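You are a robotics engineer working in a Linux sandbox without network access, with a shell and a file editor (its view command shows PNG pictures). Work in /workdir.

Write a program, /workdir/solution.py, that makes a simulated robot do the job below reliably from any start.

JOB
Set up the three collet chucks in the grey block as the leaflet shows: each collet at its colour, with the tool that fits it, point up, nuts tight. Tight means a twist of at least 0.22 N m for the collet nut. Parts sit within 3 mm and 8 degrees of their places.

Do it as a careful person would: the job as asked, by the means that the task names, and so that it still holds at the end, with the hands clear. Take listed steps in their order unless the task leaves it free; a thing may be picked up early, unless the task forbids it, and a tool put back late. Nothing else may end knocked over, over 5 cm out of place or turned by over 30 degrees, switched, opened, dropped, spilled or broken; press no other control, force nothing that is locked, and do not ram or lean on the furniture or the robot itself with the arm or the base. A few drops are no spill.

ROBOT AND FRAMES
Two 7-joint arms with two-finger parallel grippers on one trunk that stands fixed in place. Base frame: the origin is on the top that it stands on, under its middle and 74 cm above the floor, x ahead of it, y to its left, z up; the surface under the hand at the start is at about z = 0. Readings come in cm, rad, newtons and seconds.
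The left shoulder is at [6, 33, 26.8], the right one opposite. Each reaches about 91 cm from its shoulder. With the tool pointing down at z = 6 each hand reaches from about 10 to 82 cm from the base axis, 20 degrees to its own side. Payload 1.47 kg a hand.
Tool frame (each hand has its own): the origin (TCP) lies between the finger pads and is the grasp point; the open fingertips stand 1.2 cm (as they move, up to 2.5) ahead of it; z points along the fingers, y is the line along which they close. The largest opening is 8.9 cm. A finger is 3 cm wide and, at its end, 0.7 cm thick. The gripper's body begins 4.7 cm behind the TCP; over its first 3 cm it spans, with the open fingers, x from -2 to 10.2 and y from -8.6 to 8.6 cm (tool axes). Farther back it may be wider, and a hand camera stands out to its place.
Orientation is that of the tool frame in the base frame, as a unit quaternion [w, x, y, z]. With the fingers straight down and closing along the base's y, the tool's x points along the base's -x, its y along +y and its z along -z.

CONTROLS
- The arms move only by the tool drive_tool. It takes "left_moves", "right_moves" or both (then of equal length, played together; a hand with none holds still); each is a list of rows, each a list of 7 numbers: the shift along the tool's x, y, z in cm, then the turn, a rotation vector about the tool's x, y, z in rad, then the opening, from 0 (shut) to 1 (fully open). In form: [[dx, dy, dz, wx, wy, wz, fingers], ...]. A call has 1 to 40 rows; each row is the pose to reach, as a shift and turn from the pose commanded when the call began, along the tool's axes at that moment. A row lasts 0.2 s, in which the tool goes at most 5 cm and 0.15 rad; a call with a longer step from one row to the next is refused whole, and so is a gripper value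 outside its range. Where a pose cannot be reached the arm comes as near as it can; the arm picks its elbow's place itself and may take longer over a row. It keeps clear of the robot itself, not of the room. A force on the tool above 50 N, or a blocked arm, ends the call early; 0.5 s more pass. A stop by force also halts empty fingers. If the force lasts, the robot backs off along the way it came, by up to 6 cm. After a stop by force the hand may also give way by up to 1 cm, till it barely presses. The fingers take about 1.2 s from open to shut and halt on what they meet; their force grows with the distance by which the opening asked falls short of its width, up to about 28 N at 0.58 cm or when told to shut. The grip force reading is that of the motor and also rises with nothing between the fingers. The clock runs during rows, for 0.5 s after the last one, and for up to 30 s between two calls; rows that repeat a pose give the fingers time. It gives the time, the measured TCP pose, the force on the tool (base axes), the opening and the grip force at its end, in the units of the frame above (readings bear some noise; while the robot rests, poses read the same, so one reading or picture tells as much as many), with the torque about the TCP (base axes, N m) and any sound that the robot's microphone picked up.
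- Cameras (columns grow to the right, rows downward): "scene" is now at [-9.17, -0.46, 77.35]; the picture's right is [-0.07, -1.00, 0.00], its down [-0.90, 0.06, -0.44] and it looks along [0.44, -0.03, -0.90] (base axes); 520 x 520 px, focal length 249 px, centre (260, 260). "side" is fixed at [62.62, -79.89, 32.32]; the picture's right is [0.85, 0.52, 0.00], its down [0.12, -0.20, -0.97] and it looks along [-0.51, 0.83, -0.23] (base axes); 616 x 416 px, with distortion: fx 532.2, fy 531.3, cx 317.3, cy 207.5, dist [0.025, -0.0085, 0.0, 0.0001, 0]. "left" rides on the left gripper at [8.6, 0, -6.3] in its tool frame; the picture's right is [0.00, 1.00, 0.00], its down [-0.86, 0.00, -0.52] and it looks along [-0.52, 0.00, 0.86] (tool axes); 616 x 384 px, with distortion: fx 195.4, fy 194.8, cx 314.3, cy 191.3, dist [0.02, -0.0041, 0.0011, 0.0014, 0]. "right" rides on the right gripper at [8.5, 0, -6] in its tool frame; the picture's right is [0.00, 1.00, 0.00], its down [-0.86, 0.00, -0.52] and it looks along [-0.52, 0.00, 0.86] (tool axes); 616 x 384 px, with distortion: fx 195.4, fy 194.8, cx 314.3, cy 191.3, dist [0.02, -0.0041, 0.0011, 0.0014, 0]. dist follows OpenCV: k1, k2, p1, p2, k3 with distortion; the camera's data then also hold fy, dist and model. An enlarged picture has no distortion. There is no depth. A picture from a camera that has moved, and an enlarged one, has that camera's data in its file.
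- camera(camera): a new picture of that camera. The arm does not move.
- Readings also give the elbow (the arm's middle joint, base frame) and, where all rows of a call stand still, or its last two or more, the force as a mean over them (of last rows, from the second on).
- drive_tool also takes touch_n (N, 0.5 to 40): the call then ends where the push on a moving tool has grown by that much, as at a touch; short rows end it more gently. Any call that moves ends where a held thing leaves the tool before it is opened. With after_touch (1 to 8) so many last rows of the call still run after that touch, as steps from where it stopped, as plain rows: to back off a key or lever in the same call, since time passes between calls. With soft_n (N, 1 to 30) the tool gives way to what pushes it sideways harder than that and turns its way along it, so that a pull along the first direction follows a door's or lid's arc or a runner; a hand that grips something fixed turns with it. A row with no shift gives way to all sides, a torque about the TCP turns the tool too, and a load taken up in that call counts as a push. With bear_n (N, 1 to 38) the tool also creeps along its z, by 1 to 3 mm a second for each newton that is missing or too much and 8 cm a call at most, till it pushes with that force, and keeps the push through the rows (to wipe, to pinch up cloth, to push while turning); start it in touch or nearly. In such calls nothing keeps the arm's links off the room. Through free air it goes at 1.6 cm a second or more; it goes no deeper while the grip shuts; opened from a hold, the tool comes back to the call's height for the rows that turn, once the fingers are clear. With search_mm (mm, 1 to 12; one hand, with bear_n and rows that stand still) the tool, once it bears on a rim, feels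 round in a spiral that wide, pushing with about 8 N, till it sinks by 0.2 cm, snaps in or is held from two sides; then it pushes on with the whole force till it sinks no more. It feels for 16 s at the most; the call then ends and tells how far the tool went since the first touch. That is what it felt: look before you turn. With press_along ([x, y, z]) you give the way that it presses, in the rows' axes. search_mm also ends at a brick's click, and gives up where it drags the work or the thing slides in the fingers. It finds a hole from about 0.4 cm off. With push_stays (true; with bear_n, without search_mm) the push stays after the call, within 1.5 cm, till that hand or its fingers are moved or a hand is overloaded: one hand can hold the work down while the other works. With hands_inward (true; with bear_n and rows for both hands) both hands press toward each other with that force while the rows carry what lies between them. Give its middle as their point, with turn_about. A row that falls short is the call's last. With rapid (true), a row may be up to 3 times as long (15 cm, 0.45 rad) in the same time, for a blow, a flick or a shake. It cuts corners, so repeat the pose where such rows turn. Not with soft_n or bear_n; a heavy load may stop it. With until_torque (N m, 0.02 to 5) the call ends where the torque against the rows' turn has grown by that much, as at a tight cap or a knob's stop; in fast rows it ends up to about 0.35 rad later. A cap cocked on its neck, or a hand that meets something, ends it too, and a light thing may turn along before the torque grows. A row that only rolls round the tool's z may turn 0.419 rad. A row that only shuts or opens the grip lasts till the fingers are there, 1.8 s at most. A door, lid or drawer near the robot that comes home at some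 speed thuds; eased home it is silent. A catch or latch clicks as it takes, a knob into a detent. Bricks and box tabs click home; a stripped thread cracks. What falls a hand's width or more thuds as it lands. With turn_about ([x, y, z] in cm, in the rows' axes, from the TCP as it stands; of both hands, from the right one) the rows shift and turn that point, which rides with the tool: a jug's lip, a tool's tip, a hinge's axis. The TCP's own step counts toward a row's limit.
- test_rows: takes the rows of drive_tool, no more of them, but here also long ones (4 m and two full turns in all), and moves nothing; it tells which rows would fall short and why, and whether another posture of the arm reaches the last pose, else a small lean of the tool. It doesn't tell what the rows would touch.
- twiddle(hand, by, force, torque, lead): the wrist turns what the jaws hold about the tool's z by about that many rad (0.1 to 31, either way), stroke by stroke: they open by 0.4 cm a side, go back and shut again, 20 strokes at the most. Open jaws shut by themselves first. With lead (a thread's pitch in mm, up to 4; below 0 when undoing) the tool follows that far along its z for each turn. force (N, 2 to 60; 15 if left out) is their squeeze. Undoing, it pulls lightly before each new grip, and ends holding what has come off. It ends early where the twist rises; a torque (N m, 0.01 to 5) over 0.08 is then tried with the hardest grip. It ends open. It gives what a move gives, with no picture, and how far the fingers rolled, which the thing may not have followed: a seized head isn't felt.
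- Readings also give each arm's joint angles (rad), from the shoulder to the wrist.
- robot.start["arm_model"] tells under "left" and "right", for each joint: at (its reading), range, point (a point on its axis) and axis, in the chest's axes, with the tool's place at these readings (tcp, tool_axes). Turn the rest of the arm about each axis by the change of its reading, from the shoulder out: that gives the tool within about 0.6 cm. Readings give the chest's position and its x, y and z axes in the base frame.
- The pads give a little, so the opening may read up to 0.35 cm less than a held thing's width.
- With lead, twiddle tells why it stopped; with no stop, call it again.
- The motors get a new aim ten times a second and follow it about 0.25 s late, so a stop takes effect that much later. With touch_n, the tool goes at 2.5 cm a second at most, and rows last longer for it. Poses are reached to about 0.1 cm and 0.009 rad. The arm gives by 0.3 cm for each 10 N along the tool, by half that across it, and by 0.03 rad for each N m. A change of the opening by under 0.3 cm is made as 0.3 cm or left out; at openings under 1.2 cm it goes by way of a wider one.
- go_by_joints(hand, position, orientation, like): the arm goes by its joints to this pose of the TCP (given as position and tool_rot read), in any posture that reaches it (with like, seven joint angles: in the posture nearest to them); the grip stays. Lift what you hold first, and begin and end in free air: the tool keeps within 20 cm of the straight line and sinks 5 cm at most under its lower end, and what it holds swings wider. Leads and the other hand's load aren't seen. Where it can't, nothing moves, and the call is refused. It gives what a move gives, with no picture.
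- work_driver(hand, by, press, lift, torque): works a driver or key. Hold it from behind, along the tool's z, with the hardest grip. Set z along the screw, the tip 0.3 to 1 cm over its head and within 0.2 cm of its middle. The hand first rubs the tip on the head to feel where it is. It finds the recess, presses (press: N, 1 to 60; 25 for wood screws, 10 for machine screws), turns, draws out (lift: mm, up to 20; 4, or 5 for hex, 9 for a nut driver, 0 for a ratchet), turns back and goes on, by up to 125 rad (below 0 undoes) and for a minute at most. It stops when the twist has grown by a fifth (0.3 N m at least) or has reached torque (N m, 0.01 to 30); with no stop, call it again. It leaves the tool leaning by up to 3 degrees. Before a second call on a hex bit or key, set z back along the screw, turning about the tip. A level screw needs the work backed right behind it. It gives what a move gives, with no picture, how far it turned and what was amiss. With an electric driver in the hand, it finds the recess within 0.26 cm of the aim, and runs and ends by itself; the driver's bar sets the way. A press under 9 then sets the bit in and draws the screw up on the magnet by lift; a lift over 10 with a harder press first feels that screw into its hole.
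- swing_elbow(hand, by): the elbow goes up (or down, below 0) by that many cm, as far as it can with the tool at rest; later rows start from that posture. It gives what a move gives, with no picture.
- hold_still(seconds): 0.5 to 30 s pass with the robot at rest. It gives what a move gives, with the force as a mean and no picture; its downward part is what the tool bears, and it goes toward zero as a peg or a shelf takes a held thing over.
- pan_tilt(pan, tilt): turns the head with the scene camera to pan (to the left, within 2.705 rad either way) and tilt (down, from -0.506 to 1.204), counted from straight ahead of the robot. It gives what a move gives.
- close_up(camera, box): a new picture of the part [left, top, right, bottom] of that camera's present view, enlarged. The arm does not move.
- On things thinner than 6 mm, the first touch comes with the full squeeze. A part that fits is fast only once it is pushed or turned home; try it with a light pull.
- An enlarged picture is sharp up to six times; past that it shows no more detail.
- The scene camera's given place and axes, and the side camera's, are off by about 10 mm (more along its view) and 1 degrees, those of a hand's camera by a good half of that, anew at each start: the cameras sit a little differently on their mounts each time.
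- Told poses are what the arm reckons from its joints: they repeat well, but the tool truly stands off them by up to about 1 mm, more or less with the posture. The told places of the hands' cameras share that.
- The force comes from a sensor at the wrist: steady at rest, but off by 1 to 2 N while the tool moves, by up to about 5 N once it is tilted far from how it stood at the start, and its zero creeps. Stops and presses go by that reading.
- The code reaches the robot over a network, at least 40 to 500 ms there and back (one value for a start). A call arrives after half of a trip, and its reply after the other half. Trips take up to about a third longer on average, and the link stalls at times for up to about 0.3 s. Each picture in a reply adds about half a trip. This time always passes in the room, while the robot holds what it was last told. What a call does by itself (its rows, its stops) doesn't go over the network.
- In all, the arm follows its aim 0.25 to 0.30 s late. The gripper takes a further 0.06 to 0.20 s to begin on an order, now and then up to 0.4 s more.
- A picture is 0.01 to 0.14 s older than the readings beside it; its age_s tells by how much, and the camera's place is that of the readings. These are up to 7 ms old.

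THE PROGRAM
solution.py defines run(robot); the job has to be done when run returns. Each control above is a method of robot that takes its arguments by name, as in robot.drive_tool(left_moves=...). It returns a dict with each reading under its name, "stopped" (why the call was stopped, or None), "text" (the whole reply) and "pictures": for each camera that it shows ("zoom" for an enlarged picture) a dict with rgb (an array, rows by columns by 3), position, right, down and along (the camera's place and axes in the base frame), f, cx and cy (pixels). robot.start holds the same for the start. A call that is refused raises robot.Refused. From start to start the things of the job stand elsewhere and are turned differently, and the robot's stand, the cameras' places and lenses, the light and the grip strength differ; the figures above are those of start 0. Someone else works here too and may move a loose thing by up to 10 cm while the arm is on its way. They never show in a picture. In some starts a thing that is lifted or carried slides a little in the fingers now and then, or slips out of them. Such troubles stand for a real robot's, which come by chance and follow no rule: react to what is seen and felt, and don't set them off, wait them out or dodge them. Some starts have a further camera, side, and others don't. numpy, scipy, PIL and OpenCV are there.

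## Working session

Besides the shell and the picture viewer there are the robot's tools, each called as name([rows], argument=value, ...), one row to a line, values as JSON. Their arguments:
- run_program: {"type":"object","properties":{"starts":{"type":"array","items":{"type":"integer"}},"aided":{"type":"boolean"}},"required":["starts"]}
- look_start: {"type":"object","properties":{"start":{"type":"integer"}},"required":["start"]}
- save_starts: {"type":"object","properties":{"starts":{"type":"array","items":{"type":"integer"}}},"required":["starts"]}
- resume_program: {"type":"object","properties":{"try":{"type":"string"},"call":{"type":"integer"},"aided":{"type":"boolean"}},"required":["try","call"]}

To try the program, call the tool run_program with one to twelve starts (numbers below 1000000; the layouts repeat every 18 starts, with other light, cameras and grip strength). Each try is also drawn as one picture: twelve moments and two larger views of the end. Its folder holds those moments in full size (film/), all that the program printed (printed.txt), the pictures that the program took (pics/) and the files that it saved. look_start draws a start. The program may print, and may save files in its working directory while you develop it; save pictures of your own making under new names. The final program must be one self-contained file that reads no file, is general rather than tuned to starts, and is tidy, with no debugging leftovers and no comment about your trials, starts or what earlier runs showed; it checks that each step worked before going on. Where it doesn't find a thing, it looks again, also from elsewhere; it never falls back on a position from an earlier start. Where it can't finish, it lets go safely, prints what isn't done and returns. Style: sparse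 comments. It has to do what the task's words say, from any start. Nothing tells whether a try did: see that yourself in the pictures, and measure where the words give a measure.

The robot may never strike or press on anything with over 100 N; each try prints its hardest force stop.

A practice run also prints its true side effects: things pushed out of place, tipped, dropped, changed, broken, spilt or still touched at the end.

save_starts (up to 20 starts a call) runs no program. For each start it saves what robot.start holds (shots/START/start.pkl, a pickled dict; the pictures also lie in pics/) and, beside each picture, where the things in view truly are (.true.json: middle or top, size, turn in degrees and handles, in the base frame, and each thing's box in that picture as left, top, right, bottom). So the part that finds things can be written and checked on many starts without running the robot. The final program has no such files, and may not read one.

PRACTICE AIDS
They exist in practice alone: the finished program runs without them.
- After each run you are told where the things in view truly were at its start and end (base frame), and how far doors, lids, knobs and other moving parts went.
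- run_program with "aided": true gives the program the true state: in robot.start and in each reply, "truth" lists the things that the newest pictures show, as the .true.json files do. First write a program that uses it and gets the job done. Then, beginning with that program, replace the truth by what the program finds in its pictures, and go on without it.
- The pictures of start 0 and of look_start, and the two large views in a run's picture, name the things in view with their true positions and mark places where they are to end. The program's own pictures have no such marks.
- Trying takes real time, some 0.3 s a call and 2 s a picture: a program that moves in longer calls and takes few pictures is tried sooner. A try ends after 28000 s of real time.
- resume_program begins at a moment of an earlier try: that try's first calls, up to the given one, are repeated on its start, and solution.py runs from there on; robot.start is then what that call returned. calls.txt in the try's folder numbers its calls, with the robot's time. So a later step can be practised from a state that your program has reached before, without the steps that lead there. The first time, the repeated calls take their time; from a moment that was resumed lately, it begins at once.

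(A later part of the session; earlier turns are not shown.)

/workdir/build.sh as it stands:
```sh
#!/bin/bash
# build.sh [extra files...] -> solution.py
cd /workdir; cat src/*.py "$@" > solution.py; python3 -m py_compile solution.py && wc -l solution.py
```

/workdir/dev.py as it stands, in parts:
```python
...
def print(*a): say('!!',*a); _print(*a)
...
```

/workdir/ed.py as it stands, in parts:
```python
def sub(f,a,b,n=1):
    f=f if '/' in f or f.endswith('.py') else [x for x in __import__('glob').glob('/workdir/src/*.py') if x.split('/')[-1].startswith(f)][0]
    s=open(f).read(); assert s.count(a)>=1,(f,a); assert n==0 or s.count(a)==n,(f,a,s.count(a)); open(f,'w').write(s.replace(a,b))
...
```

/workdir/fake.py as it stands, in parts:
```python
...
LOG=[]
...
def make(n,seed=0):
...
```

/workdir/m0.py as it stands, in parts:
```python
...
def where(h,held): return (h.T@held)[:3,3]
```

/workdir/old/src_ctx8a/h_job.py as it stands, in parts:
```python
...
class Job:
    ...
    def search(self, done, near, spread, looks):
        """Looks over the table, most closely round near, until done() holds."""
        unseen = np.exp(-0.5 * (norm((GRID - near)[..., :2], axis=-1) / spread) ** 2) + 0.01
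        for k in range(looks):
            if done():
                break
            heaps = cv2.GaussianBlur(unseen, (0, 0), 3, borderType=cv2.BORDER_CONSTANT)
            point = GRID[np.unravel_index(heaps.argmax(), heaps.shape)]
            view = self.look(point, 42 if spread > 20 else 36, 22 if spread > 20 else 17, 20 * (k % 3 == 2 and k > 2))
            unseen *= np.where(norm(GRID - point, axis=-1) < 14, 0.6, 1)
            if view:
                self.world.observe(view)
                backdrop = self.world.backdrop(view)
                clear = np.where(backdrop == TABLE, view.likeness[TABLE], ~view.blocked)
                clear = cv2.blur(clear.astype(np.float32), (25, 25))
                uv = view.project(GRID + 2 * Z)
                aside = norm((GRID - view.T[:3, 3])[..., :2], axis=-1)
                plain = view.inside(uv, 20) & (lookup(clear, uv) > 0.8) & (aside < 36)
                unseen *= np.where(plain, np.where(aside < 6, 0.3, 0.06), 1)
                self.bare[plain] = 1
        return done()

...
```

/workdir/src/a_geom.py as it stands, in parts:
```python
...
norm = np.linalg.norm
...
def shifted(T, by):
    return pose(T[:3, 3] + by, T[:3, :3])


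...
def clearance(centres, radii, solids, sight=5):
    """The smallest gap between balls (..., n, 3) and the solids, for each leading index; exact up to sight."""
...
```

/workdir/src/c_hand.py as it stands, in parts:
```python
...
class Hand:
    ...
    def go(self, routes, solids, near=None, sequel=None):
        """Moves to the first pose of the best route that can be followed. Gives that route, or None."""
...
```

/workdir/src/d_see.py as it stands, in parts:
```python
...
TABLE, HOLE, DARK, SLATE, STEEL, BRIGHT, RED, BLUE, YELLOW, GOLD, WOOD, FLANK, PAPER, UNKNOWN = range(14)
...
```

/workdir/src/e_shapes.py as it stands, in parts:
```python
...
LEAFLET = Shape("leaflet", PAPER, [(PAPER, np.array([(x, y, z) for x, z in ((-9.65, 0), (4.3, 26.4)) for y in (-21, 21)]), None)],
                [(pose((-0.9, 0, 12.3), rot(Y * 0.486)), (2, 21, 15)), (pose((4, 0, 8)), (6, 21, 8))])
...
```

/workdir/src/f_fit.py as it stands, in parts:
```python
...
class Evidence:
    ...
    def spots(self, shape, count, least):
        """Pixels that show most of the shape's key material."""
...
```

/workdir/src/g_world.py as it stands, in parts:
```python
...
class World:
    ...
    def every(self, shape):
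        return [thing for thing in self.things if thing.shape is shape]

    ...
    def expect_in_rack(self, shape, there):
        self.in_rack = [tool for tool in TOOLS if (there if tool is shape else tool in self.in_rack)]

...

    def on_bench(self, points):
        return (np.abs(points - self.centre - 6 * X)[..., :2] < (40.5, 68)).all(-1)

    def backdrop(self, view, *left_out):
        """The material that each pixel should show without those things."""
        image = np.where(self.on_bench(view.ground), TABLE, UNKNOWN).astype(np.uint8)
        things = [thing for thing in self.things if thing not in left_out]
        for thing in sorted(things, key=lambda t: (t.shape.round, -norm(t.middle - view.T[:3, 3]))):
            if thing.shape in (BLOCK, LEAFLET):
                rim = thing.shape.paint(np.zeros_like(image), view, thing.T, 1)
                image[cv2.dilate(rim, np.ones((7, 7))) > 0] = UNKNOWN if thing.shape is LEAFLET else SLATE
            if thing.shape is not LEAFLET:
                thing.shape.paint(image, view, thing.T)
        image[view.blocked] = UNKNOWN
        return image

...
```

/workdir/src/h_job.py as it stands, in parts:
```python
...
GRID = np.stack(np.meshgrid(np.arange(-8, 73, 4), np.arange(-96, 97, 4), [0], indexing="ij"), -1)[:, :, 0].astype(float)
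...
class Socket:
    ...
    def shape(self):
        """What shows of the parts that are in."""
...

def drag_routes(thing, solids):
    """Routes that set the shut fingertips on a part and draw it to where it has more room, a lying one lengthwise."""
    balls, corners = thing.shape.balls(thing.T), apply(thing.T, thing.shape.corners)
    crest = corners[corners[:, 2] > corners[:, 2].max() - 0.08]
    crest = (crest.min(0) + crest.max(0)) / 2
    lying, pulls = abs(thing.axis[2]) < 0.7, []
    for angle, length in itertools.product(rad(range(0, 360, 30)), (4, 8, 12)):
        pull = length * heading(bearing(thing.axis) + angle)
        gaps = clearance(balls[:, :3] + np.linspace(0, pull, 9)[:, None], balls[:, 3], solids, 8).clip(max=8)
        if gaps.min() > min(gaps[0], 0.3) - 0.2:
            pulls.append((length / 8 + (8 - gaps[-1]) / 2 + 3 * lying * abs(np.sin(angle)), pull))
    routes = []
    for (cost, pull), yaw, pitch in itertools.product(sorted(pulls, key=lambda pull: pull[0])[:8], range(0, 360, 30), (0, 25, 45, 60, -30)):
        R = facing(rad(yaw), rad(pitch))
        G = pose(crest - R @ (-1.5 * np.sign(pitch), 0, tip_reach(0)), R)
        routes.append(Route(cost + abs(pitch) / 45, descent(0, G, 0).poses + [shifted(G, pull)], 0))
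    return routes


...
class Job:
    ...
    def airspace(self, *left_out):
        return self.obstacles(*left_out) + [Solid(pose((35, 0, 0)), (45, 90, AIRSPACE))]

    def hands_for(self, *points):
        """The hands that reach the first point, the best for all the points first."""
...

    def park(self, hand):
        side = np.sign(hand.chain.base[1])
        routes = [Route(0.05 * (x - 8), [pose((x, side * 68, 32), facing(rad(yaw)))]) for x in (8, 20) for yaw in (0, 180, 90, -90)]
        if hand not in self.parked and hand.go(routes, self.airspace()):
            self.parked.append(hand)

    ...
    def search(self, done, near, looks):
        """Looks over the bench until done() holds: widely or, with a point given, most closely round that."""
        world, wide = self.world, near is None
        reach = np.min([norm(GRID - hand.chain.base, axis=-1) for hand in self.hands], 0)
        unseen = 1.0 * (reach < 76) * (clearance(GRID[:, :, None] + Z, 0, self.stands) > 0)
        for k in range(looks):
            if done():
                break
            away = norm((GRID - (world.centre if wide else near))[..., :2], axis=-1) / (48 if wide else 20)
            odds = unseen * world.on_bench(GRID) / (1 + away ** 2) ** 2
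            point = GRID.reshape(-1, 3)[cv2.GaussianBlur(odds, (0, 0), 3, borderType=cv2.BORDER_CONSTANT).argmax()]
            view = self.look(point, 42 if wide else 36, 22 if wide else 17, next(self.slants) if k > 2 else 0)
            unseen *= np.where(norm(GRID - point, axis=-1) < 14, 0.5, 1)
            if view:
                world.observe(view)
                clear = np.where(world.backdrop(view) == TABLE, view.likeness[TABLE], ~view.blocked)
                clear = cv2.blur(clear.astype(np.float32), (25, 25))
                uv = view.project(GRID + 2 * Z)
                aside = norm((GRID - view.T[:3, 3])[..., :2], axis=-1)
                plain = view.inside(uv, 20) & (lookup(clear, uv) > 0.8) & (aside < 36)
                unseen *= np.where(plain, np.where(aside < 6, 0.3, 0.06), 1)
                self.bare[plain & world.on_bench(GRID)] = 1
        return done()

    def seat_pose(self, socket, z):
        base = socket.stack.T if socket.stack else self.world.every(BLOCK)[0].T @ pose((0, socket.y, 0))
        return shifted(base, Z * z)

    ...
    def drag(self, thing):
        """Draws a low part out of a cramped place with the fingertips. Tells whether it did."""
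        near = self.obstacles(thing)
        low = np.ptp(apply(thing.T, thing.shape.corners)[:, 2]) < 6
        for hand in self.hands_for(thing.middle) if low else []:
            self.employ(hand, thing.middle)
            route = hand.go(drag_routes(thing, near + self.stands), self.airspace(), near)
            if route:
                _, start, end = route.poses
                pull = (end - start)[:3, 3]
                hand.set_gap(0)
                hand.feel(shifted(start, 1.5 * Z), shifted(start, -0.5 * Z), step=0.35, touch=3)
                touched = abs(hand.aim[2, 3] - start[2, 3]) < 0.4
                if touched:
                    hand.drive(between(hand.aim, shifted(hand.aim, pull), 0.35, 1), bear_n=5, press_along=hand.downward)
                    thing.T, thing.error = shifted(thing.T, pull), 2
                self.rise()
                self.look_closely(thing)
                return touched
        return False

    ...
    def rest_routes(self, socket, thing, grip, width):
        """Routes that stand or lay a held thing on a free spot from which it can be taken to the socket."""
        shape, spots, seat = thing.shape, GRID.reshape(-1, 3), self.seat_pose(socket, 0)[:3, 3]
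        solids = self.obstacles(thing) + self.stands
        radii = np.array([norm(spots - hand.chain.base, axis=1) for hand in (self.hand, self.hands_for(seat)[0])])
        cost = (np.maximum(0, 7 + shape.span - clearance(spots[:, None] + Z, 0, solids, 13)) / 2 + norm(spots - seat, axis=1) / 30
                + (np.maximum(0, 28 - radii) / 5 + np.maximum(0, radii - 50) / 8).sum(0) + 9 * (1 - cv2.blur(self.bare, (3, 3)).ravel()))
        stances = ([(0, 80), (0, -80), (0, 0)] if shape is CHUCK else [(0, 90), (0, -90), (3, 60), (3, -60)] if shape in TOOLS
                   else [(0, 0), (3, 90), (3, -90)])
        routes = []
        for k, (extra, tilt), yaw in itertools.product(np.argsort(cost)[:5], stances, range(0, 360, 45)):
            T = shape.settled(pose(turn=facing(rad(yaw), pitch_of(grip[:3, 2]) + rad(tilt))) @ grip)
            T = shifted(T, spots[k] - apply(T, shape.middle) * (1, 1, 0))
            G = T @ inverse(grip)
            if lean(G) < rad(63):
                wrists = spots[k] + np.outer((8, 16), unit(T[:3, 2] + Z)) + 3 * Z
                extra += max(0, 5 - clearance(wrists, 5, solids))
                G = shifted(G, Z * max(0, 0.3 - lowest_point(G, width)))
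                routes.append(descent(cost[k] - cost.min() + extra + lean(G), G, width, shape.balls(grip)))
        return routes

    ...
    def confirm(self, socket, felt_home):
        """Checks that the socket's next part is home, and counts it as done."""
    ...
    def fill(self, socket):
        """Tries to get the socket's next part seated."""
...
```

```bash
cd /workdir && cat fake.py; cat dev.py; cat sab.py; cat t6.py; cat ed.py; cat lst.py
```

```text
# kinematic stand-in for planning tests:  python3 fake.py LAYOUTS
import sys,json
import lg; from lg import *
def truth(n):
    T={}
    for f in glob.glob(f'/workdir/shots/{n%18}/pics/*.true.json'):
        for t in json.load(open(f))['things']: T[t['name'],tuple(np.round(t['centre']))]=t
    return list(T.values())
def true_things(n,rng):
    out=[]
    for t in truth(n):
        sh=BY.get(t['name'],BLOCK); R=rot(Z*rad(t['yaw']+(90 if sh in(CARRIER,RACK,LEAFLET,CHUCK) else 0)))
        if t['tilt']>45: R=rot(Z*rad(LYING.get((n,round(t['centre'][0])),t['yaw'])))@rot(Y*rad(t['tilt']))@rot(Z*rng.uniform(0,0.001))
        T=pose(np.array(t['centre'])-R@Z*sh.length/2,R)
        if t['tilt']>45: T=sh.settled(T)
        if sh is LEAFLET: T[2,3]=0
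        out.append(Thing(sh,T,0.3))
    return out
LYING={(0, 21): 130, (4, 29): 2, (4, 26): -46, (6, 15): 61, (7, 19): 144, (10, 23): -175, (11, 18): -176, (11, 37): 17, (14, 50): 31, (16, 26): 111}
BLOCKS={0:(27,-5),1:(27,5),2:(27,-20),3:(22,-30),4:(27,-25),5:(27,5),6:(22,-20),7:(22,-10),8:(27,-15),9:(27,-15),10:(27,5),11:(27,-15),12:(27,-15),13:(27,-5),14:(27,-10),15:(27,-5),16:(27,-10),17:(27,-15)}
class Refused(Exception): pass
class Fake:
    Refused=Refused
    def __init__(s,n):
        s.start=pickle.load(open(f'/workdir/shots/{n}/start.pkl','rb')); s.t=0; s.calls=0; s.job=None
        chest=pose(s.start["chest position"], np.transpose(s.start["chest axes"]))
        s.ch={h:Chain(s.start['arm_model'][h],chest) for h in('left','right')}
        s.q={h:np.array(s.start[h+'_joint angles']) for h in s.ch}; s.w={h:8.88 for h in s.ch}; s.grab=3; s.start.update(s.read())
    def T(s,h): return s.ch[h].tools(s.q[h][None])[0]
    def read(s,stopped=None):
        r=dict(stopped=stopped,text=''); s.calls+=1
        for h in s.ch:
            T=s.T(h); x,y,z,w=Rotation.from_matrix(T[:3,:3]).as_quat()
            r.update({h+'_position':T[:3,3],h+'_tool_rot':[w,x,y,z],h+'_joint angles':s.q[h],h+'_width':s.w[h],h+'_ft_force':[0,0,0],h+'_torque':[0,0,0]})
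        return r
    def play(s,a):
        h='left' if 'left_moves' in a else 'right'; rows=np.array(a[h+'_moves']); T0=s.T(h); q=s.q[h][None]; ok=True; last=T0
        for r in rows:
            T=T0@pose(r[:3],rot(r[3:6]))
            for U in between(last,T,3,.15): q,m=s.ch[h].solve(q,U[None],4)
            ok&=m[0]<.3; last=T
        return h,q[0],ok,rows
    def drive_tool(s,**a):
        h,q,ok,rows=s.play(a); s.q[h]=q; s.t+=.2*len(rows)+.8
        P=[pose()]+[pose(r[:3],rot(r[3:6])) for r in rows]
        for A,B in zip(P,P[1:]):
            D=inverse(A)@B; assert norm(D[:3,3])<=5 and norm(rotvec(D[:3,:3]))<=.15,D
        if not ok: say('   fell short')
        s.w[h]=rows[-1,6]*8.88 or s.grab
        return s.read()
    def test_rows(s,**a): return dict(text='every row is in reach' if s.play(a)[2] else 'short')
    def go_by_joints(s,hand,position,orientation,like):
        w,x,y,z=orientation; q,m=s.ch[hand].solve(np.array([like]),pose(position,Rotation.from_quat([x,y,z,w]).as_matrix())[None],10)
        s.t+=3; s.q[hand]=q[0]; return s.read()
    def hold_still(s,seconds): s.t+=seconds; return s.read()
    def twiddle(s,**a): s.t+=80; return s.read('torque asked for')
LOG=[]
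def say(*a): LOG.append(' '.join(map(str,a))); VERBOSE and print(*a)
VERBOSE=False
lg.print=lambda *a:say('!!',*a)
Camera.take=lambda s,p:View.__new__(View)
View.T=np.eye(4)
World.observe=lambda s,v:None
World.refine=lambda s,*a:1.0
Job.locate=lambda *a:None
lg.spun_to_slots=lambda v,T:T
Job.measure_grip=lambda *a:1.0
Job.examine=lambda j,s,p,f=0:j.seat_pose(s,p.seat)
Camera.calibrate=lambda s,p:setattr(s,'calibrated',True)
Job.employ=lambda j,h,p:j.use(h)
_pick=Job.pick
def pick(j,s,*a): say('== pick',s.name,s.part.shape.name); return _pick(j,s,*a)
Job.pick=pick
_go=Hand.go
def go(h,routes,*a,**k):
    t=time.time(); r=_go(h,routes,*a,**k); c=sys._getframe(1).f_code.co_name
    if r and isinstance(r.tag,Hold): h.robot.grab=r.tag.width
    if c!='park' or not r: say(('go' if r and r.cost<4 else '!! go'),c,h.name,f'FAILED {len(routes)}' if not r else f'{r.poses[-1][:3,3].round(1)} yaw {np.degrees(bearing(-r.poses[-1][:3,0])):.0f} pitch {np.degrees(np.arcsin(r.poses[-1][2,0])):.0f} cost {r.cost:.1f} J6 {h.q[5]:.1f}',f'{time.time()-t:.1f}s')
    return r
Hand.go=go
def make(n,seed=0):
    r=Fake(n); j=Job(r); j.world.things=true_things(n,np.random.default_rng(seed))
    run=f'024_{n}' if n<9 else f'025_{n}'; W=unstate([e for e in entries(run) if 'checkpoint' in e][-1]['state'])[0]['world']
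    j.world.things+=[t for t in W.things if t.shape is not BLOCK and j.world.missing(t.shape) and all(norm((t.middle-u.middle)[:2])>2 for u in j.world.every(t.shape))]
    if not j.world.every(BLOCK): j.world.things.append(Thing(BLOCK,pose((*BLOCKS[n],0))))
    for t in j.world.things:
        if t.shape in TOOLS: t.holder=j.world.every(RACK)[0]
    j.bare[:]=1
    j.search=lambda done,*a:done()
    return r,j
if __name__=='__main__':
    VERBOSE='v' in sys.argv
    for n in np.ravel(eval(sys.argv[1])).tolist():
        LOG.clear(); t=time.time(); r,j=make(n)
        try: j.do()
        except Trouble as e: say('!! STOP',e)
        print('layout',n,f'{time.time()-t:.0f}s calls {r.calls} sim {r.t:.0f}s undone {len(j.undone())}')
        if not VERBOSE:
            out=[f'{p} | {l}' for k,l in enumerate(LOG) if '!!' in l for p in [[x for x in LOG[:k] if '==' in x][-1]]]
            print('\n'.join(list(dict.fromkeys(re.sub(r' [\d.]+s$','',o) for o in out))[:8]))


# ======== development harness
import pickle, time, sys, os, traceback
np.set_printoptions(precision=2,suppress=True,linewidth=170)
SHAPES={s.name:s for s in [BLOCK,LEAFLET,CARRIER,RACK,CHUCK,NUT]+COLLETS+TOOLS}
class Dev: truth=None; calls=0; pics=0; job=None; t0=time.time(); robot=None
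def say(*a):
    with open('say.txt','a') as f: _print(f'[{Dev.calls} p{Dev.pics-1} {time.time()-Dev.t0:.0f}s]',*a,file=f)
_print=print
def print(*a): say('!!',*a); _print(*a)
def dump(**e):
    with open('log.pkl','ab') as f: pickle.dump(e,f)
class Counted:
    def __init__(s,r): s.r=r; s.start=r.start; s.Refused=r.Refused
    def __getattr__(s,n):
        f=getattr(s.r,n)
        def g(**a):
            Dev.calls+=1
            try: r=f(**a)
            except s.Refused as e: say('REFUSED',n,np.round(a.get('position',0),1),e); raise
            if n=='test_rows' and 'every row is in reach' not in r['text']: say('TEST',r['text'][r['text'].find('(row'):][:150].replace('\n',' '))
            if r.get('stopped') and 'as much as was asked' not in r['stopped']: say('STOPPED',n,r['stopped'][:200],r['left_width'],r['right_width'])
            if 'search_mm' in a: say('SEARCH',r['left_position'],r['right_position'],[l for l in r['text'].split('\n') if not l.startswith(('left','right','chest','head','t:'))],r['stopped'])
            if n=='twiddle': say('twiddle',r[a['hand']+'_position'],r[a['hand']+'_joint angles'][6],r['text'].split('head pan')[-1][20:].replace('\n',' '))
            if r.get('truth'): Dev.truth=r['truth']
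            snd=[l for l in r.get('text','').split('\n') if 'sound' in l or 'heard' in l]
            if snd: say(snd)
            return r
        return g
def shp(s): return s.name if s.name in SHAPES and SHAPES[s.name] is s else (s.name,s.key,s.pieces)
_take=Camera.take
def take(self,points):
    v=_take(self,points); h=self.hand; v.n=Dev.pics; Dev.pics+=1
    dump(tag=f'{sys._getframe(1).f_code.co_name} {h.name}',png=cv2.imencode('.png',v.rgb.astype('u1'))[1],f=v.f,centre=v.centre,T=v.T,tool=v.tool,width=v.width,n=v.n,tint=self.tint,
         robot=[(s.T,s.half,s.slack) for s in h.arm()+h.other.body()+POLE],state=state(Dev.job),calls=Dev.calls,truth=Dev.truth)
    return v
Camera.take=take
def wrapf(owner,name,report):
    f=getattr(owner,name) if owner else globals()[name]
    def g(*a,**k):
        r=f(*a,**k); report(r,*a,**k); return r
    setattr(owner,name,g) if owner else globals().__setitem__(name,g)
def fitrep(r,view,shape,starts,frame,*a,**k):
    T,s=r; D=inverse(frame)@T@inverse(starts[0])@frame
    if sys._getframe(2).f_code.co_name!='sight': say(' fit',shape.name,'sup %.2f'%s,'foot',T[:3,3],'d',(T[:3,3]-starts[0][:3,3])@frame[:3,:3],'deg',np.degrees(rotvec(D[:3,:3])).round(1))
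    dump(drawn=view.n,things=[(shp(shape),T)])
wrapf(None,'fit_pose',fitrep)
def obsrep(r,w,view,*a,**k):
    say('observe eye',view.T[:3,3].round(),'missing',[s.name for s in w.due if w.missing(s)]); dump(drawn=view.n,things=[(shp(t.shape),t.T) for t in w.things])
wrapf(World,'observe',obsrep)
def refrep(r,w,thing,view,reach):
    if sys._getframe(2).f_code.co_name!='explain': say(' refine',thing.shape.name,'sup %.2f'%r,thing.T[:3,3],vs(thing.shape,thing.T)); dump(drawn=view.n,things=[(shp(thing.shape),thing.T)])
wrapf(World,'refine',refrep)
wrapf(None,'mount_from_fingers',lambda r,*a:say('mount',r[0][:3,3],'%.2f'%r[1]))
def gorep(r,h,routes,*a,**k):
    c=sys._getframe(2).f_code.co_name
    if c!='park' or not r: say('go',c,h.name,'FAILED' if not r else f'{r.poses[-1][:3,3].round(1)} yaw {np.degrees(bearing(-r.poses[-1][:3,0])):.0f} pitch {np.degrees(np.arcsin(r.poses[-1][2,0])):.0f} cost {r.cost:.1f}')
wrapf(Hand,'go',gorep)
def feelrep(r,h,*a,**k):
    if not r or h.held: say(' feel',r,'tcp',h.T[:3,3],'foot',h.held and h.held.T[:3,3],'F',h.readings[h.name+'_ft_force'],'w',h.width)
wrapf(Hand,'feel',feelrep)
TRUE={'collet chuck':CHUCK,'collet nut':NUT,**{s.name:s for s in COLLETS+TOOLS}}
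def vs(shape,T,R=np.eye(3)):
    m=apply(T,shape.middle); c=[t for t in Dev.truth or [] if TRUE.get(t['name']) is shape]
    if not c: return ''
    t=min(c,key=lambda t:norm(t['centre']-m)); return f"true-est {(t['centre']-m)@R} tilt {t['tilt']}/{np.degrees(angle_between(T[:3,2],Z)):.1f}"+(f" yaw {wrap(rad(t['yaw']+90)-bearing(T[:,0]),np.pi)*57.3:.1f}" if shape is CHUCK else '')
_mg=Job.measure_grip
def mg(j,view):
    h=j.hand; R=h.T[:3,:3]; a=vs(h.held.shape,h.held.T,R); _mg(j,view); say(' GRIP prior',a,'| post',vs(h.held.shape,h.held.T,R))
Job.measure_grip=mg
_fp=fit_pose
def sightrep(r,j,socket,part,view,felt): say(' SIGHT',felt,part.shape.name,'sup %.2f'%r[1],'dz %.2f'%(r[0][2,3]-part.seat),vs(part.shape,r[0]))
wrapf(Job,'sight',sightrep)
import io
def state(job):
    class P(pickle.Pickler):
        def persistent_id(s,o):
            if isinstance(o,Hand): return 'hand',o.name
            if isinstance(o,Shape) and SHAPES.get(o.name) is o: return 'shape',o.name
            if isinstance(o,type) and o.__name__ in('Thing','Shape','World','Socket','Part'): return 'class',o.__name__
        def reducer_override(s,o):
            if type(o) is Part: return Part,tuple(o)
            if type(o) in(Thing,Shape,World,Socket): return object.__new__,(type(o),),o.__dict__
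            return NotImplemented
    b=io.BytesIO(); P(b).dump(({k:v for k,v in job.__dict__.items() if k not in('stands','slants')},{h.name:(h.aim,h.opening,(h.held,h.grip,h.grasp),h.camera.mount,h.camera.tint,h.camera.calibrated) for h in job.hands})); return b.getvalue()
def restore(job,data):
    H={h.name:h for h in job.hands}
    class U(pickle.Unpickler):
        def persistent_load(s,p): return H[p[1]] if p[0]=='hand' else SHAPES[p[1]] if p[0]=='shape' else globals()[p[1]]
    d,hs=U(io.BytesIO(data)).load()
    if d['bare'].shape!=job.bare.shape: d['bare']=np.pad(d['bare'],((2,2),(7,7))); d['world'].last_seen=d['last_seen']
    for s in d['sockets']: s.__dict__.setdefault('vain_searches',0)
    job.__dict__.update(d)
    for n,h in H.items(): h.aim,h.opening,(h.held,h.grip,h.grasp),h.camera.mount,h.camera.tint,h.camera.calibrated=hs[n]
def checkpoint(name):
    f=getattr(Job,name)
    def g(job,socket,*a,**k):
        say('=====',name,socket.name,socket.filled); dump(checkpoint=Dev.calls,state=state(job)); return f(job,socket,*a,**k)
    setattr(Job,name,g)
checkpoint('fill'); checkpoint('tighten')
_init=Job.__init__
def init(job,robot):
    Dev.job=job; _init(job,robot)
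    if RESUME:
        with open(RESUME[0],'rb') as f:
            while (e:=pickle.load(f)).get('checkpoint')!=RESUME[1]: pass
        restore(job,e['state']); Dev.calls=RESUME[1]
Job.__init__=init
RESUME=None
SABOTAGE=[]   # (socket name, stage): the part is dropped on the way, once
_insert=Job.insert
def insert(job,socket):
    key=socket.name,socket.filled
    if key in SABOTAGE:
        SABOTAGE.remove(key); h=job.hand; rng=np.random.default_rng(Dev.calls)
        to=job.seat_pose(socket,0)[:3,3]-h.aim[:3,3]; to[2]=0
        routes=[Route(rng.uniform(),[shifted(turned(h.aim,h.aim[:3,1]*rng.uniform(-.15,.15),h.aim[:3,3]),to*f+rng.normal(0,2,3)*(1,1,0)+Z*rng.uniform(1,6))],h.width) for f in [rng.uniform(.1,.9)]*12]
        h.go(routes,job.airspace()); say('SABOTAGE drop',h.held.shape.name,h.held.middle)
        h.robot.drive_tool(**{h.name+'_moves':[[0]*6+[min(1,h.width/OPENING+.2)]]*3}); h.set_gap(0)
    return _insert(job,socket)
Job.insert=insert
_run=run
def run(robot):
    for n in('left','right'):
        if n not in robot.start['pictures']: robot.start['pictures'][n]=robot.camera(camera=n)['pictures'][n]
    _run(Counted(robot)); say('end')
wrapf(Job,'drag',lambda r,j,t:say('DRAG',r,t.shape.name,[(x['name'],x['centre'],x['tilt']) for x in Dev.truth or [] if TRUE.get(x['name']) is t.shape]))
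def resume(run,call,fills=99):
    global RESUME
    RESUME=(f'/workdir/runs/{run}/log.pkl',call); f=Job.fill; n=[0]
    def g(job,socket):
        n[0]+=1
        if n[0]>fills: raise Trouble('dev stop')
        return f(job,socket)
    Job.fill=g
_run2=run
def run(robot):
    rng=np.random.default_rng(int(robot.start['pictures']['right']['rgb'].sum()))
    SABOTAGE.extend((('red','blue','yellow')[rng.integers(3)],k) for k in range(4))
    _run2(robot)
# planning in awkward places with the kinematic stand-in
from fake import *
import fake
fake.VERBOSE=True; World.forget=lambda j,t:None
def case(n,stage,k,shape,T):
    r,j=make(n)
    for s in j.sockets:
        for st in range(stage+(j.sockets.index(s)<k)):
            t=j.world.every(s.part.shape)[0]; t.holder=s; t.T=j.seat_pose(s,s.part.seat); j.world.expect_in_rack(t.shape,False); j.confirm(s,True)
    t=j.world.every(shape)[0]; t.T=T; t.holder=None; t.error=.13
    for u in j.world.things:
        if u.shape is not LEAFLET: u.error=.15
    print('CASE',n,shape.name); t0=time.time(); [j.fill(x) for x in j.sockets*2 if x.filled==stage]; print('filled',j.sockets[k].filled>stage,round(time.time()-t0))
def lying(shape,x,y,yaw):
    R=rot(Z*rad(yaw))@rot(Y*np.pi/2); return shape.settled(pose(np.array([x,y,0])-R@shape.middle,R))
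if __name__=='__main__':
    case(9,2,0,TOOLS[0],lying(TOOLS[0],52.2,-26.5,86))
def sub(f,a,b,n=1):
    f=f if '/' in f or f.endswith('.py') else [x for x in __import__('glob').glob('/workdir/src/*.py') if x.split('/')[-1].startswith(f)][0]
    s=open(f).read(); assert s.count(a)>=1,(f,a); assert n==0 or s.count(a)==n,(f,a,s.count(a)); open(f,'w').write(s.replace(a,b))
def cut(f,a,b,new):
    f=f if '/' in f or f.endswith('.py') else [x for x in __import__('glob').glob('/workdir/src/*.py') if x.split('/')[-1].startswith(f)][0]
    s=open(f).read(); i=s.index(a); j=s.index(b,i+1) if b else len(s); open(f,'w').write(s[:i]+new+s[j:])
import json,glob,pickle,sys
for s in range(18):
    d=pickle.load(open(f'shots/{s}/start.pkl','rb'))
    print('== start',s,d['left_position'],d['right_position'],d['head pan, tilt'],d['chest position'],list(d['pictures']), d['arm_model']['left']['point'][0], d['arm_model']['right']['point'][0])
    seen={}
    for f in glob.glob(f'shots/{s}/pics/*.true.json'):
        for t in json.load(open(f))['things']:
            seen[(t['name'],tuple(t['centre']))]=t
    for k in sorted(seen):
        t=seen[k]; print('  ',t['name'],t['centre'],t['size'],t['yaw'],t['tilt'],t['foot_top_z'], {a:b for a,b in t.items() if a not in('name','centre','size','yaw','tilt','foot_top_z','box')} or '')
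```

```bash
cd /workdir && python3 lst.py 2>&1 | cut -c1-400 | head -80
```

```text
== start 0 [35.87, 29.3, 33.03] [39.04, -3.3, 33.79] [-0.066, 1.117] [-0.02, -0.0, 26.8] ['scene', 'right', 'left', 'side'] [6.0, 33.0, 0.0] [6.0, -33.0, 0.0]
   black tap [46.2, -28.4, 4.9] [1.2, 1.2, 8.8] -95.0 0 [0.5, 9.3] 
   blue collet [19.3, -36.3, 1.7] [2.0, 2.0, 3.4] 56.0 0 [0.0, 3.4] 
   chuck carrier block [30.5, 24.0, 2.7] [20.0, 5.8, 5.4] -90.0 0 [0.0, 5.4] 
   collet chuck [14.3, 20.5, 4.8] [4.3, 4.6, 9.6] -136.0 0 [0.0, 9.6] 
   collet chuck [20.7, 10.9, 2.2] [4.3, 4.6, 9.6] 33.0 79 [-1.7, 6.1] 
   collet chuck [22.0, 19.7, 4.8] [4.3, 4.6, 9.6] 158.0 0 [0.0, 9.6] 
   collet chuck leaflet [53.6, 1.2, 13.3] [42.0, 19.3, 26.5] -106.0 0 [0.0, 26.5] 
   collet nut [17.9, -19.4, 1.0] [3.8, 3.8, 2.0] 176.0 0 [0.0, 2.1] 
   collet nut [28.3, -34.3, 1.0] [3.8, 3.8, 2.0] -47.0 0 [0.0, 2.1] 
   collet nut [37.6, -26.4, 1.0] [3.8, 3.8, 2.0] 49.0 0 [0.0, 2.1] 
   drill block [45.8, -33.1, 1.5] [14.0, 4.0, 3.0] -95.0 0 [0.0, 3.0] 
   gold drill [45.8, -33.1, 4.9] [0.8, 0.8, 8.8] -95.0 0 [0.5, 9.3] 
   red collet [25.8, -27.0, 1.7] [2.0, 2.0, 3.4] 135.0 0 [0.0, 3.4] 
   silver reamer [45.4, -37.9, 4.9] [1.0, 1.0, 8.8] -95.0 0 [0.5, 9.3] 
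   yellow collet [7.5, -14.3, 1.7] [2.0, 2.0, 3.4] 96.0 0 [0.0, 3.4] 
== start 1 [38.97, 41.45, 34.91] [46.19, 1.89, 35.14] [0.201, 1.141] [-0.0, -0.0, 26.81] ['scene', 'right', 'left', 'side'] [6.0, 33.0, 0.0] [6.0, -33.0, 0.0]
   black tap [49.1, -14.1, 4.9] [1.2, 1.2, 8.8] -107.0 0 [0.5, 9.3] 
   blue collet [6.9, -22.0, 1.7] [2.0, 2.0, 3.4] -61.0 0 [0.0, 3.4] 
   chuck carrier block [30.5, 34.0, 2.7] [20.0, 5.8, 5.4] -90.0 0 [0.0, 5.4] 
   collet chuck [19.3, 34.7, 4.8] [4.3, 4.6, 9.6] -175.0 0 [0.0, 9.6] 
   collet chuck [36.9, 25.8, 4.8] [4.3, 4.6, 9.6] 82.0 0 [0.0, 9.6] 
   collet chuck [43.6, 24.6, 4.8] [4.3, 4.6, 9.6] 170.0 0 [0.0, 9.6] 
   collet chuck leaflet [61.0, 17.9, 13.3] [42.0, 19.3, 26.5] -96.0 0 [0.0, 26.5] 
   collet nut [26.7, -21.3, 1.0] [3.8, 3.8, 2.0] -102.0 0 [0.0, 2.1] 
   collet nut [38.9, -19.3, 1.0] [3.8, 3.8, 2.0] 171.0 0 [0.0, 2.1] 
   collet nut [40.9, -5.6, 1.0] [3.8, 3.8, 2.0] 135.0 0 [0.0, 2.1] 
   drill block [47.7, -18.7, 1.5] [14.0, 4.0, 3.0] -107.0 0 [0.0, 3.0] 
   gold drill [47.7, -18.7, 4.9] [0.8, 0.8, 8.8] -107.0 0 [0.5, 9.3] 
   red collet [6.0, -10.2, 1.7] [2.0, 2.0, 3.4] 57.0 0 [0.0, 3.4] 
   silver reamer [46.3, -23.3, 4.9] [1.0, 1.0, 8.8] -107.0 0 [0.5, 9.3] 
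   yellow collet [14.8, -7.9, 1.7] [2.0, 2.0, 3.4] 5.0 0 [0.0, 3.4] 
== start 2 [37.5, 11.17, 34.27] [34.78, -18.02, 33.89] [-0.319, 1.051] [0.01, -0.01, 26.8] ['scene', 'right', 'left', 'side'] [6.0, 33.0, 0.0] [6.0, -33.0, 0.0]
   black tap [40.4, -33.1, 4.9] [1.2, 1.2, 8.8] -92.0 0 [0.5, 9.3] 
   blue collet [15.9, -46.7, 1.7] [2.0, 2.0, 3.4] 11.0 0 [0.0, 3.4] 
   chuck carrier block [18.9, 9.2, 2.7] [20.0, 5.8, 5.4] -72.0 0 [0.0, 5.4] 
   collet chuck [18.9, 9.2, 5.4] [4.3, 4.6, 9.6] -72.0 0 [0.6, 10.2] 
   collet chuck [39.8, 11.4, 4.8] [4.3, 4.6, 9.6] 152.0 0 [0.0, 9.6] 
   collet chuck [40.4, 0.4, 4.8] [4.3, 4.6, 9.6] -152.0 0 [0.0, 9.6] 
   collet chuck leaflet [64.8, -21.8, 13.3] [42.0, 19.3, 26.5] -91.0 0 [0.0, 26.5] 
   collet nut [23.0, -40.0, 1.0] [3.8, 3.8, 2.0] -89.0 0 [0.0, 2.1] 
   collet nut [46.9, -32.0, 1.0] [3.8, 3.8, 2.0] 82.0 0 [0.0, 2.1] 
   collet nut [47.9, -58.5, 1.0] [3.8, 3.8, 2.0] 149.0 0 [0.0, 2.1] 
   drill block [40.3, -37.9, 1.5] [14.0, 4.0, 3.0] -92.0 0 [0.0, 3.0] 
   gold drill [40.3, -37.9, 4.9] [0.8, 0.8, 8.8] -92.0 0 [0.5, 9.3] 
   red collet [16.6, -33.8, 1.7] [2.0, 2.0, 3.4] -151.0 0 [0.0, 3.4] 
   silver reamer [40.1, -42.7, 4.9] [1.0, 1.0, 8.8] -92.0 0 [0.5, 9.3] 
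   yellow collet [17.8, -25.7, 1.7] [2.0, 2.0, 3.4] -82.0 0 [0.0, 3.4] 
== start 3 [38.81, -5.54, 33.51] [6.86, -73.01, 27.98] [-0.646, 1.068] [-0.0, 0.0, 26.8] ['scene', 'right', 'left', 'side'] [6.0, 33.0, 0.0] [6.0, -33.0, 0.0]
   black tap [40.6, -48.7, 4.9] [1.2, 1.2, 8.8] -84.0 0 [0.5, 9.3] 
   blue collet [2.4, -60.3, 1.7] [2.0, 2.0, 3.4] 170.0 0 [0.0, 3.4] 
   chuck carrier block [25.5, -1.0, 2.7] [20.0, 5.8, 5.4] -90.0 0 [0.0, 5.4] 
   collet chuck [13.0, -1.0, 4.8] [4.3, 4.6, 9.6] -78.0 0 [0.0, 9.6] 
   collet chuck [39.1, -22.6, 4.8] [4.3, 4.6, 9.6] 92.0 0 [0.0, 9.6] 
   collet chuck [43.3, -5.3, 4.8] [4.3, 4.6, 9.6] 174.0 0 [0.0, 9.6] 
   collet chuck leaflet [57.4, -37.8, 13.3] [42.0, 19.3, 26.5] -86.0 0 [0.0, 26.5] 
   collet nut [29.7, -37.3, 1.0] [3.8, 3.8, 2.0] -92.0 0 [0.0, 2.1] 
   collet nut [33.3, -57.9, 1.0] [3.8, 3.8, 2.0] 2.0 0 [0.0, 2.1] 
   collet nut [38.7, -66.2, 1.0] [3.8, 3.8, 2.0] -124.0 0 [0.0, 2.1] 
   gold drill [41.1, -53.5, 4.9] [0.8, 0.8, 8.8] -84.0 0 [0.5, 9.3] 
   red collet [10.4, -43.0, 1.7] [2.0, 2.0, 3.4] -157.0 0 [0.0, 3.4] 
   silver reamer [41.6, -58.3, 4.9] [1.0, 1.0, 8.8] -84.0 0 [0.5, 9.3] 
   yellow collet [17.1, -41.1, 1.7] [2.0, 2.0, 3.4] -111.0 0 [0.0, 3.4] 
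== start 4 [39.08, 2.92, 33.13] [11.96, -72.56, 35.67] [-0.419, 1.007] [0.0, -0.01, 26.79] ['scene', 'right', 'left', 'side'] [6.0, 33.0, 0.0] [6.0, -33.0, 0.0]
   black tap [45.3, -49.5, 4.9] [1.2, 1.2, 8.8] -103.0 0 [0.5, 9.3] 
   blue collet [35.0, -56.5, 1.7] [2.0, 2.0, 3.4] 89.0 0 [0.0, 3.4] 
   chuck carrier block [17.9, 7.5, 2.7] [20.0, 5.8, 5.4] -68.0 0 [0.0, 5.4] 
   collet chuck [26.4, -4.9, 2.2] [4.3, 4.6, 9.6] 56.0 74 [-2.2, 6.5] 
   collet chuck [28.6, 5.1, 2.2] [4.3, 4.6, 9.6] -72.0 74 [-2.2, 6.5] 
   collet chuck [47.1, 5.4, 4.8] [4.3, 4.6, 9.6] 158.0 0 [0.0, 9.6] 
   collet chuck leaflet [57.6, -23.9, 13.3] [42.0, 19.3, 26.5] -92.0 0 [0.0, 26.5] 
   collet nut [17.5, -39.9, 1.0] [3.8, 3.8, 2.0] -19.0 0 [0.0, 2.1] 
   collet nut [31.9, -50.6, 1.0] [3.8, 3.8, 2.0] -83.0 0 [0.0, 2.1] 
   collet nut [40.4, -66.3, 1.0] [3.8, 3.8, 2.0] -118.0 0 [0.0, 2.1] 
   gold drill [44.3, -54.2, 4.9] [0.8, 0.8, 8.8] -103.0 0 [0.5, 9.3] 
   red collet [13.0, -49.7, 1.7] [2.0, 2.0, 3.4] -122.0 0 [0.0, 3.4] 
   silver reamer [43.2, -58.9, 4.9] [1.0, 1.0, 8.8] -103.0 0 [0.5, 9.3] 
   yellow collet [34.8, -41.6, 1.7] [2.0, 2.0, 3.4] 64.0 0 [0.0, 3.4] 
== start 5 [39.52, 42.19, 35.76] [39.11, 2.53, 35.78] [-0.005, 1.129] [0.01, 0.0, 26.8] ['scene', 'right', 'left', 'side'] [6.0, 33.0, 0.0] [6.0, -33.0, 0.0]
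   black tap [41.6, -3.8, 4.9] [1.2, 1.2, 8.8] -67.0 0 [0.5, 9.3] 
```

```bash
cd /workdir && cp -r src old/src_ctx9a && python3 - <<'E'
from ed import *
sub('g_','''    def on_bench(self, points):
        return (np.abs(points - self.centre - 6 * X)[..., :2] < (40.5, 68)).all(-1)
''','''    def inset(self, points):
        """How far inside the bench's edge the points lie."""
        return ((40.5, 68) - np.abs(points - self.centre - 6 * X)[..., :2]).min(-1)
''')
sub('g_','np.where(self.on_bench(view.ground), TABLE','np.where(self.inset(view.ground) > 0, TABLE')
sub('h_','odds = unseen * world.on_bench(GRID) / (1','odds = unseen * (world.inset(GRID) > 0) / (1')
sub('h_','self.bare[plain & world.on_bench(GRID)] = 1','self.bare[plain] = 1')
sub('h_','''def drag_routes(thing, solids):
    """Routes that set the shut fingertips on a part and draw it to where it has more room, a lying one lengthwise."""''',
'''def drag_routes(thing, solids, awkwardness):
    """Routes that set the shut fingertips on a part and draw it to a handier place, a lying one lengthwise."""''')
sub('h_','''            pulls.append((length / 8 + (8 - gaps[-1]) / 2 + 3 * lying * abs(np.sin(angle)), pull))
''','''            cost = length / 8 + (8 - gaps[-1]) / 2 + 3 * lying * abs(np.sin(angle))
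            pulls.append((cost + awkwardness(thing.middle + pull) - awkwardness(thing.middle), pull))
''')
sub('h_','''            route = hand.go(drag_routes(thing, near + self.stands), self.airspace(), near)
''','''            routes = drag_routes(thing, near + self.stands, lambda spot: self.awkwardness(spot, hand))
            route = hand.go(routes, self.airspace(), near)
''')
sub('h_','''    def park(self, hand):
''','''    def awkwardness(self, spots, hand):
        """The cost of leaving a part at these spots for that hand: too near its base, too far, or at the bench's edge."""
        radius = norm((spots - hand.chain.base)[..., :2], axis=-1)
        return (np.maximum(0, 28 - radius) / 5 + np.maximum(0, radius - 50) / 8
                + np.maximum(0, 22 - self.world.inset(spots)) / 4)

    def park(self, hand):
''')
sub('h_','''        radii = np.array([norm(spots - hand.chain.base, axis=1) for hand in (self.hand, self.hands_for(seat)[0])])
        cost = (np.maximum(0, 7 + shape.span - clearance(spots[:, None] + Z, 0, solids, 13)) / 2 + norm(spots - seat, axis=1) / 30
                + (np.maximum(0, 28 - radii) / 5 + np.maximum(0, radii - 50) / 8).sum(0) + 9 * (1 - cv2.blur(self.bare, (3, 3)).ravel()))
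''','''        cost = (np.maximum(0, 7 + shape.span - clearance(spots[:, None] + Z, 0, solids, 13)) / 2
                + norm(spots - seat, axis=1) / 30 + 9 * (1 - cv2.blur(self.bare, (3, 3)).ravel())
                + sum(self.awkwardness(spots, hand) for hand in (self.hand, self.hands_for(seat)[0])))
''')
E
grep -n on_bench src/*.py *.py | grep -v solution; cat lg.py | head -30; ./build.sh dev.py
```

```text
# offline access to dev logs:  python3 lg.py RUN "[pictures]" cols scale
import glob,sys,time,pickle,io,re
_src=''.join(open(f).read() for f in sorted(glob.glob('/workdir/src/*.py')))
exec(compile(_src,'/workdir/solution.py','exec'))
from logmont import sheet
np.set_printoptions(precision=2,suppress=True,linewidth=170)
SHAPES={s.name:s for s in [BLOCK,LEAFLET,CARRIER,RACK,CHUCK,NUT]+COLLETS+TOOLS}
BY={'collet chuck':CHUCK,'collet nut':NUT,'chuck carrier block':CARRIER,'drill block':RACK,'collet chuck leaflet':LEAFLET,**{s.name:s for s in COLLETS+TOOLS}}
def rundir(run): return sorted(glob.glob(f'/workdir/runs/{run}*' if '_' not in run else f'/workdir/runs/{run.replace("_","_start")}'))[0]
def entries(run):
    out=[]
    with open(rundir(run)+'/log.pkl','rb') as h:
        while True:
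            try: out.append(pickle.load(h))
            except EOFError: return out
def pictures(run):
    P={}
    for e in entries(run):
        if 'png' in e: P[e['n']]=e; e['drawn']=[]
        elif 'drawn' in e: P[e['drawn']]['drawn']+=e['things']
    return P
class Cam:
    def __init__(s,e): s.tint=e['tint']; s.mount=inverse(e['tool'])@e['T']; s.calibrated=True
def mkview(e):
    v=View(dict(rgb=cv2.imdecode(e['png'],1),f=e['f'],cx=e['centre'][0]+.5,cy=e['centre'][1]+.5),Cam(e),e['tool'],e['width'],[Solid(*s) for s in e['robot']]); v.e=e; v.n=e['n']
    return v
def draw(view,things,z=1,gamma=1,blocked=False):
    im=cv2.resize((255*(view.rgb/255)**gamma).astype('u1'),None,fx=z,fy=z,interpolation=cv2.INTER_CUBIC)
    if blocked and z==1: im[view.blocked]=im[view.blocked]*(1,.8,.8)
    for s,T in things:
2219 solution.py
```

```bash
cd /workdir && cat > t8.py <<'E'
# a marginal pick under perturbation: python3 t8.py LAYOUT STAGE K SEEDS
from fake import *
import fake
World.forget=lambda j,t:None
def case(n,stage,k,seed):
    r,j=make(n); rng=np.random.default_rng(seed)
    for t in j.world.things:
        if not t.holder: t.T=shifted(t.T,rng.normal(0,0.1,3)*(1,1,0))
    for s in j.sockets:
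        for st in range(stage+(j.sockets.index(s)<k)):
            t=j.world.every(s.part.shape)[0]; t.holder=s; t.T=j.seat_pose(s,s.part.seat); j.world.expect_in_rack(t.shape,False); j.confirm(s,True)
    for u in j.world.things:
        if u.shape is not LEAFLET: u.error=rng.uniform(.12,.3)
    LOG.clear(); t0=time.time(); j.fill(j.sockets[k]); print('SEED',seed,'filled',j.sockets[k].filled>stage,round(time.time()-t0)); print('\n'.join('   '+l for l in LOG if '==' not in l)[:1500])
n,stage,k=map(int,sys.argv[1:4])
for seed in eval(sys.argv[4]): case(n,stage,k,seed)
E
(timeout 550 python3 t8.py 3 1 2 'range(0,4)' > /tmp/a.txt 2>&1 &) ; timeout 550 python3 t8.py 3 1 2 'range(4,8)' > /tmp/b.txt 2>&1; sleep 5; cat /tmp/a.txt /tmp/b.txt
```

```text
SEED 0 filled True 3
   !! go approach right [ 15.4 -42.8   3.8] yaw 45 pitch -40 cost 6.8 J6 1.9 1.0s
   go insert right [ 22.8 -39.7  12.8] yaw 111 pitch -40 cost 0.0 J6 1.8 1.1s
SEED 1 filled True 3
   !! go approach right [ 15.4 -42.8   3.3] yaw -135 pitch 50 cost 7.2 J6 1.5 0.9s
   go insert right [ 22.8 -39.9  12.3] yaw -69 pitch 50 cost 0.3 J6 1.6 1.0s
SEED 2 filled True 3
   !! go approach right [ 15.5 -42.7   3.8] yaw 45 pitch -40 cost 6.9 J6 1.9 1.1s
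   go insert right [ 22.8 -39.6  12.8] yaw 111 pitch -40 cost 0.0 J6 1.8 1.1s
SEED 3 filled True 3
   !! go approach right [ 15.4 -42.7   3.8] yaw 45 pitch -40 cost 7.0 J6 1.9 0.6s
   go insert right [ 22.5 -39.6  12.8] yaw 111 pitch -40 cost 0.1 J6 1.8 1.2s
SEED 4 filled True 3
   !! go approach right [ 15.7 -42.9   3.8] yaw 45 pitch -40 cost 6.6 J6 1.9 0.6s
   go insert right [ 22.9 -39.8  12.8] yaw 111 pitch -40 cost 0.0 J6 1.8 1.0s
SEED 5 filled True 4
   !! go approach right [ 15.3 -42.7   3.8] yaw 45 pitch -40 cost 7.1 J6 1.9 1.4s
   go insert right [ 22.7 -39.8  12.8] yaw 111 pitch -40 cost 0.1 J6 1.8 1.1s
SEED 6 filled True 4
   !! go approach right [ 15.6 -42.6   3.8] yaw 45 pitch -40 cost 7.3 J6 1.9 1.4s
   go insert right [ 22.8 -39.7  12.8] yaw 111 pitch -40 cost 0.2 J6 1.8 1.1s
SEED 7 filled True 3
   !! go approach right [ 15.5 -42.9   3.8] yaw 45 pitch -40 cost 6.5 J6 1.9 0.7s
   go insert right [ 22.8 -39.6  12.8] yaw 111 pitch -40 cost 0.0 J6 1.8 1.1s
```

```bash
cd /workdir && (timeout 570 python3 fake.py 'range(0,9)' > /tmp/a.txt 2>&1 &) ; timeout 570 python3 fake.py 'range(9,18)' > /tmp/b.txt 2>&1; sleep 20; cat /tmp/a.txt /tmp/b.txt | cut -c1-170
```

```text
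layout 9 29s calls 154 sim 733s undone 0
== pick yellow chuck | !! go approach right FAILED 261
layout 10 27s calls 152 sim 719s undone 0

layout 11 41s calls 166 sim 751s undone 0
== pick blue chuck | !! go approach right FAILED 39
== pick blue chuck | !! go approach left [15.9 23.8  4.2] yaw -12 pitch -21 cost 4.4 J6 -1.1
layout 12 28s calls 155 sim 729s undone 0

layout 13 27s calls 150 sim 727s undone 0

layout 14 33s calls 161 sim 729s undone 0

layout 15 24s calls 154 sim 721s undone 0

layout 16 34s calls 168 sim 786s undone 0
== pick red chuck | !! go approach right FAILED 6
== pick red chuck | !! go approach left FAILED 6
== pick blue chuck | !! go approach left FAILED 4
== pick blue chuck | !! go approach right FAILED 4
== pick yellow chuck | !! go approach left FAILED 4
== pick yellow chuck | !! go approach right FAILED 4
== pick yellow chuck | !! go approach right [26.8  5.3  3.8] yaw -69 pitch 0 cost 4.1 J6 0.9
== pick yellow chuck | !! go insert right FAILED 24
layout 17 29s calls 151 sim 729s undone 0
```

```bash
cd /workdir; cat /tmp/a.txt | cut -c1-170; pgrep -af fake.py; tail -3 solution.py | cut -c1-100; grep -n "awkwardness" src/h_job.py | cut -c1-140
```

```text
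layout 0 29s calls 150 sim 708s undone 0

layout 1 26s calls 157 sim 737s undone 0

layout 2 37s calls 150 sim 706s undone 0

layout 3 106s calls 160 sim 730s undone 0
== pick yellow yellow collet | !! go approach right [ 15.4 -42.8   3.3] yaw -135 pitch 50 cost 6.8 J6 1.5
layout 4 54s calls 167 sim 749s undone 0

layout 5 24s calls 158 sim 721s undone 0

layout 6 65s calls 156 sim 722s undone 0
== pick red chuck | !! go approach right [16.3 23.4  4.2] yaw -103 pitch -22 cost 4.3 J6 1.6
layout 7 31s calls 153 sim 734s undone 0
== pick red red collet | !! go approach left FAILED 331
== pick red red collet | !! go approach right [  7.7 -22.7   3.8] yaw -105 pitch -40 cost 6.3 J6 1.6
layout 8 28s calls 154 sim 726s undone 0

        if n[0]>fills: raise Trouble('dev stop')
        return f(job,socket)
    Job.fill=g
128:def drag_routes(thing, solids, awkwardness):
139:            pulls.append((cost + awkwardness(thing.middle + pull) - awkwardness(thing.middle), pull))
222:    def awkwardness(self, spots, hand):
363:            routes = drag_routes(thing, near + self.stands, lambda spot: self.awkwardness(spot, hand))
464:                + sum(self.awkwardness(spots, hand) for hand in (self.hand, self.hands_for(seat)[0])))
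```

```bash
cd /workdir && ./build.sh dev.py
```

```text
2219 solution.py
```

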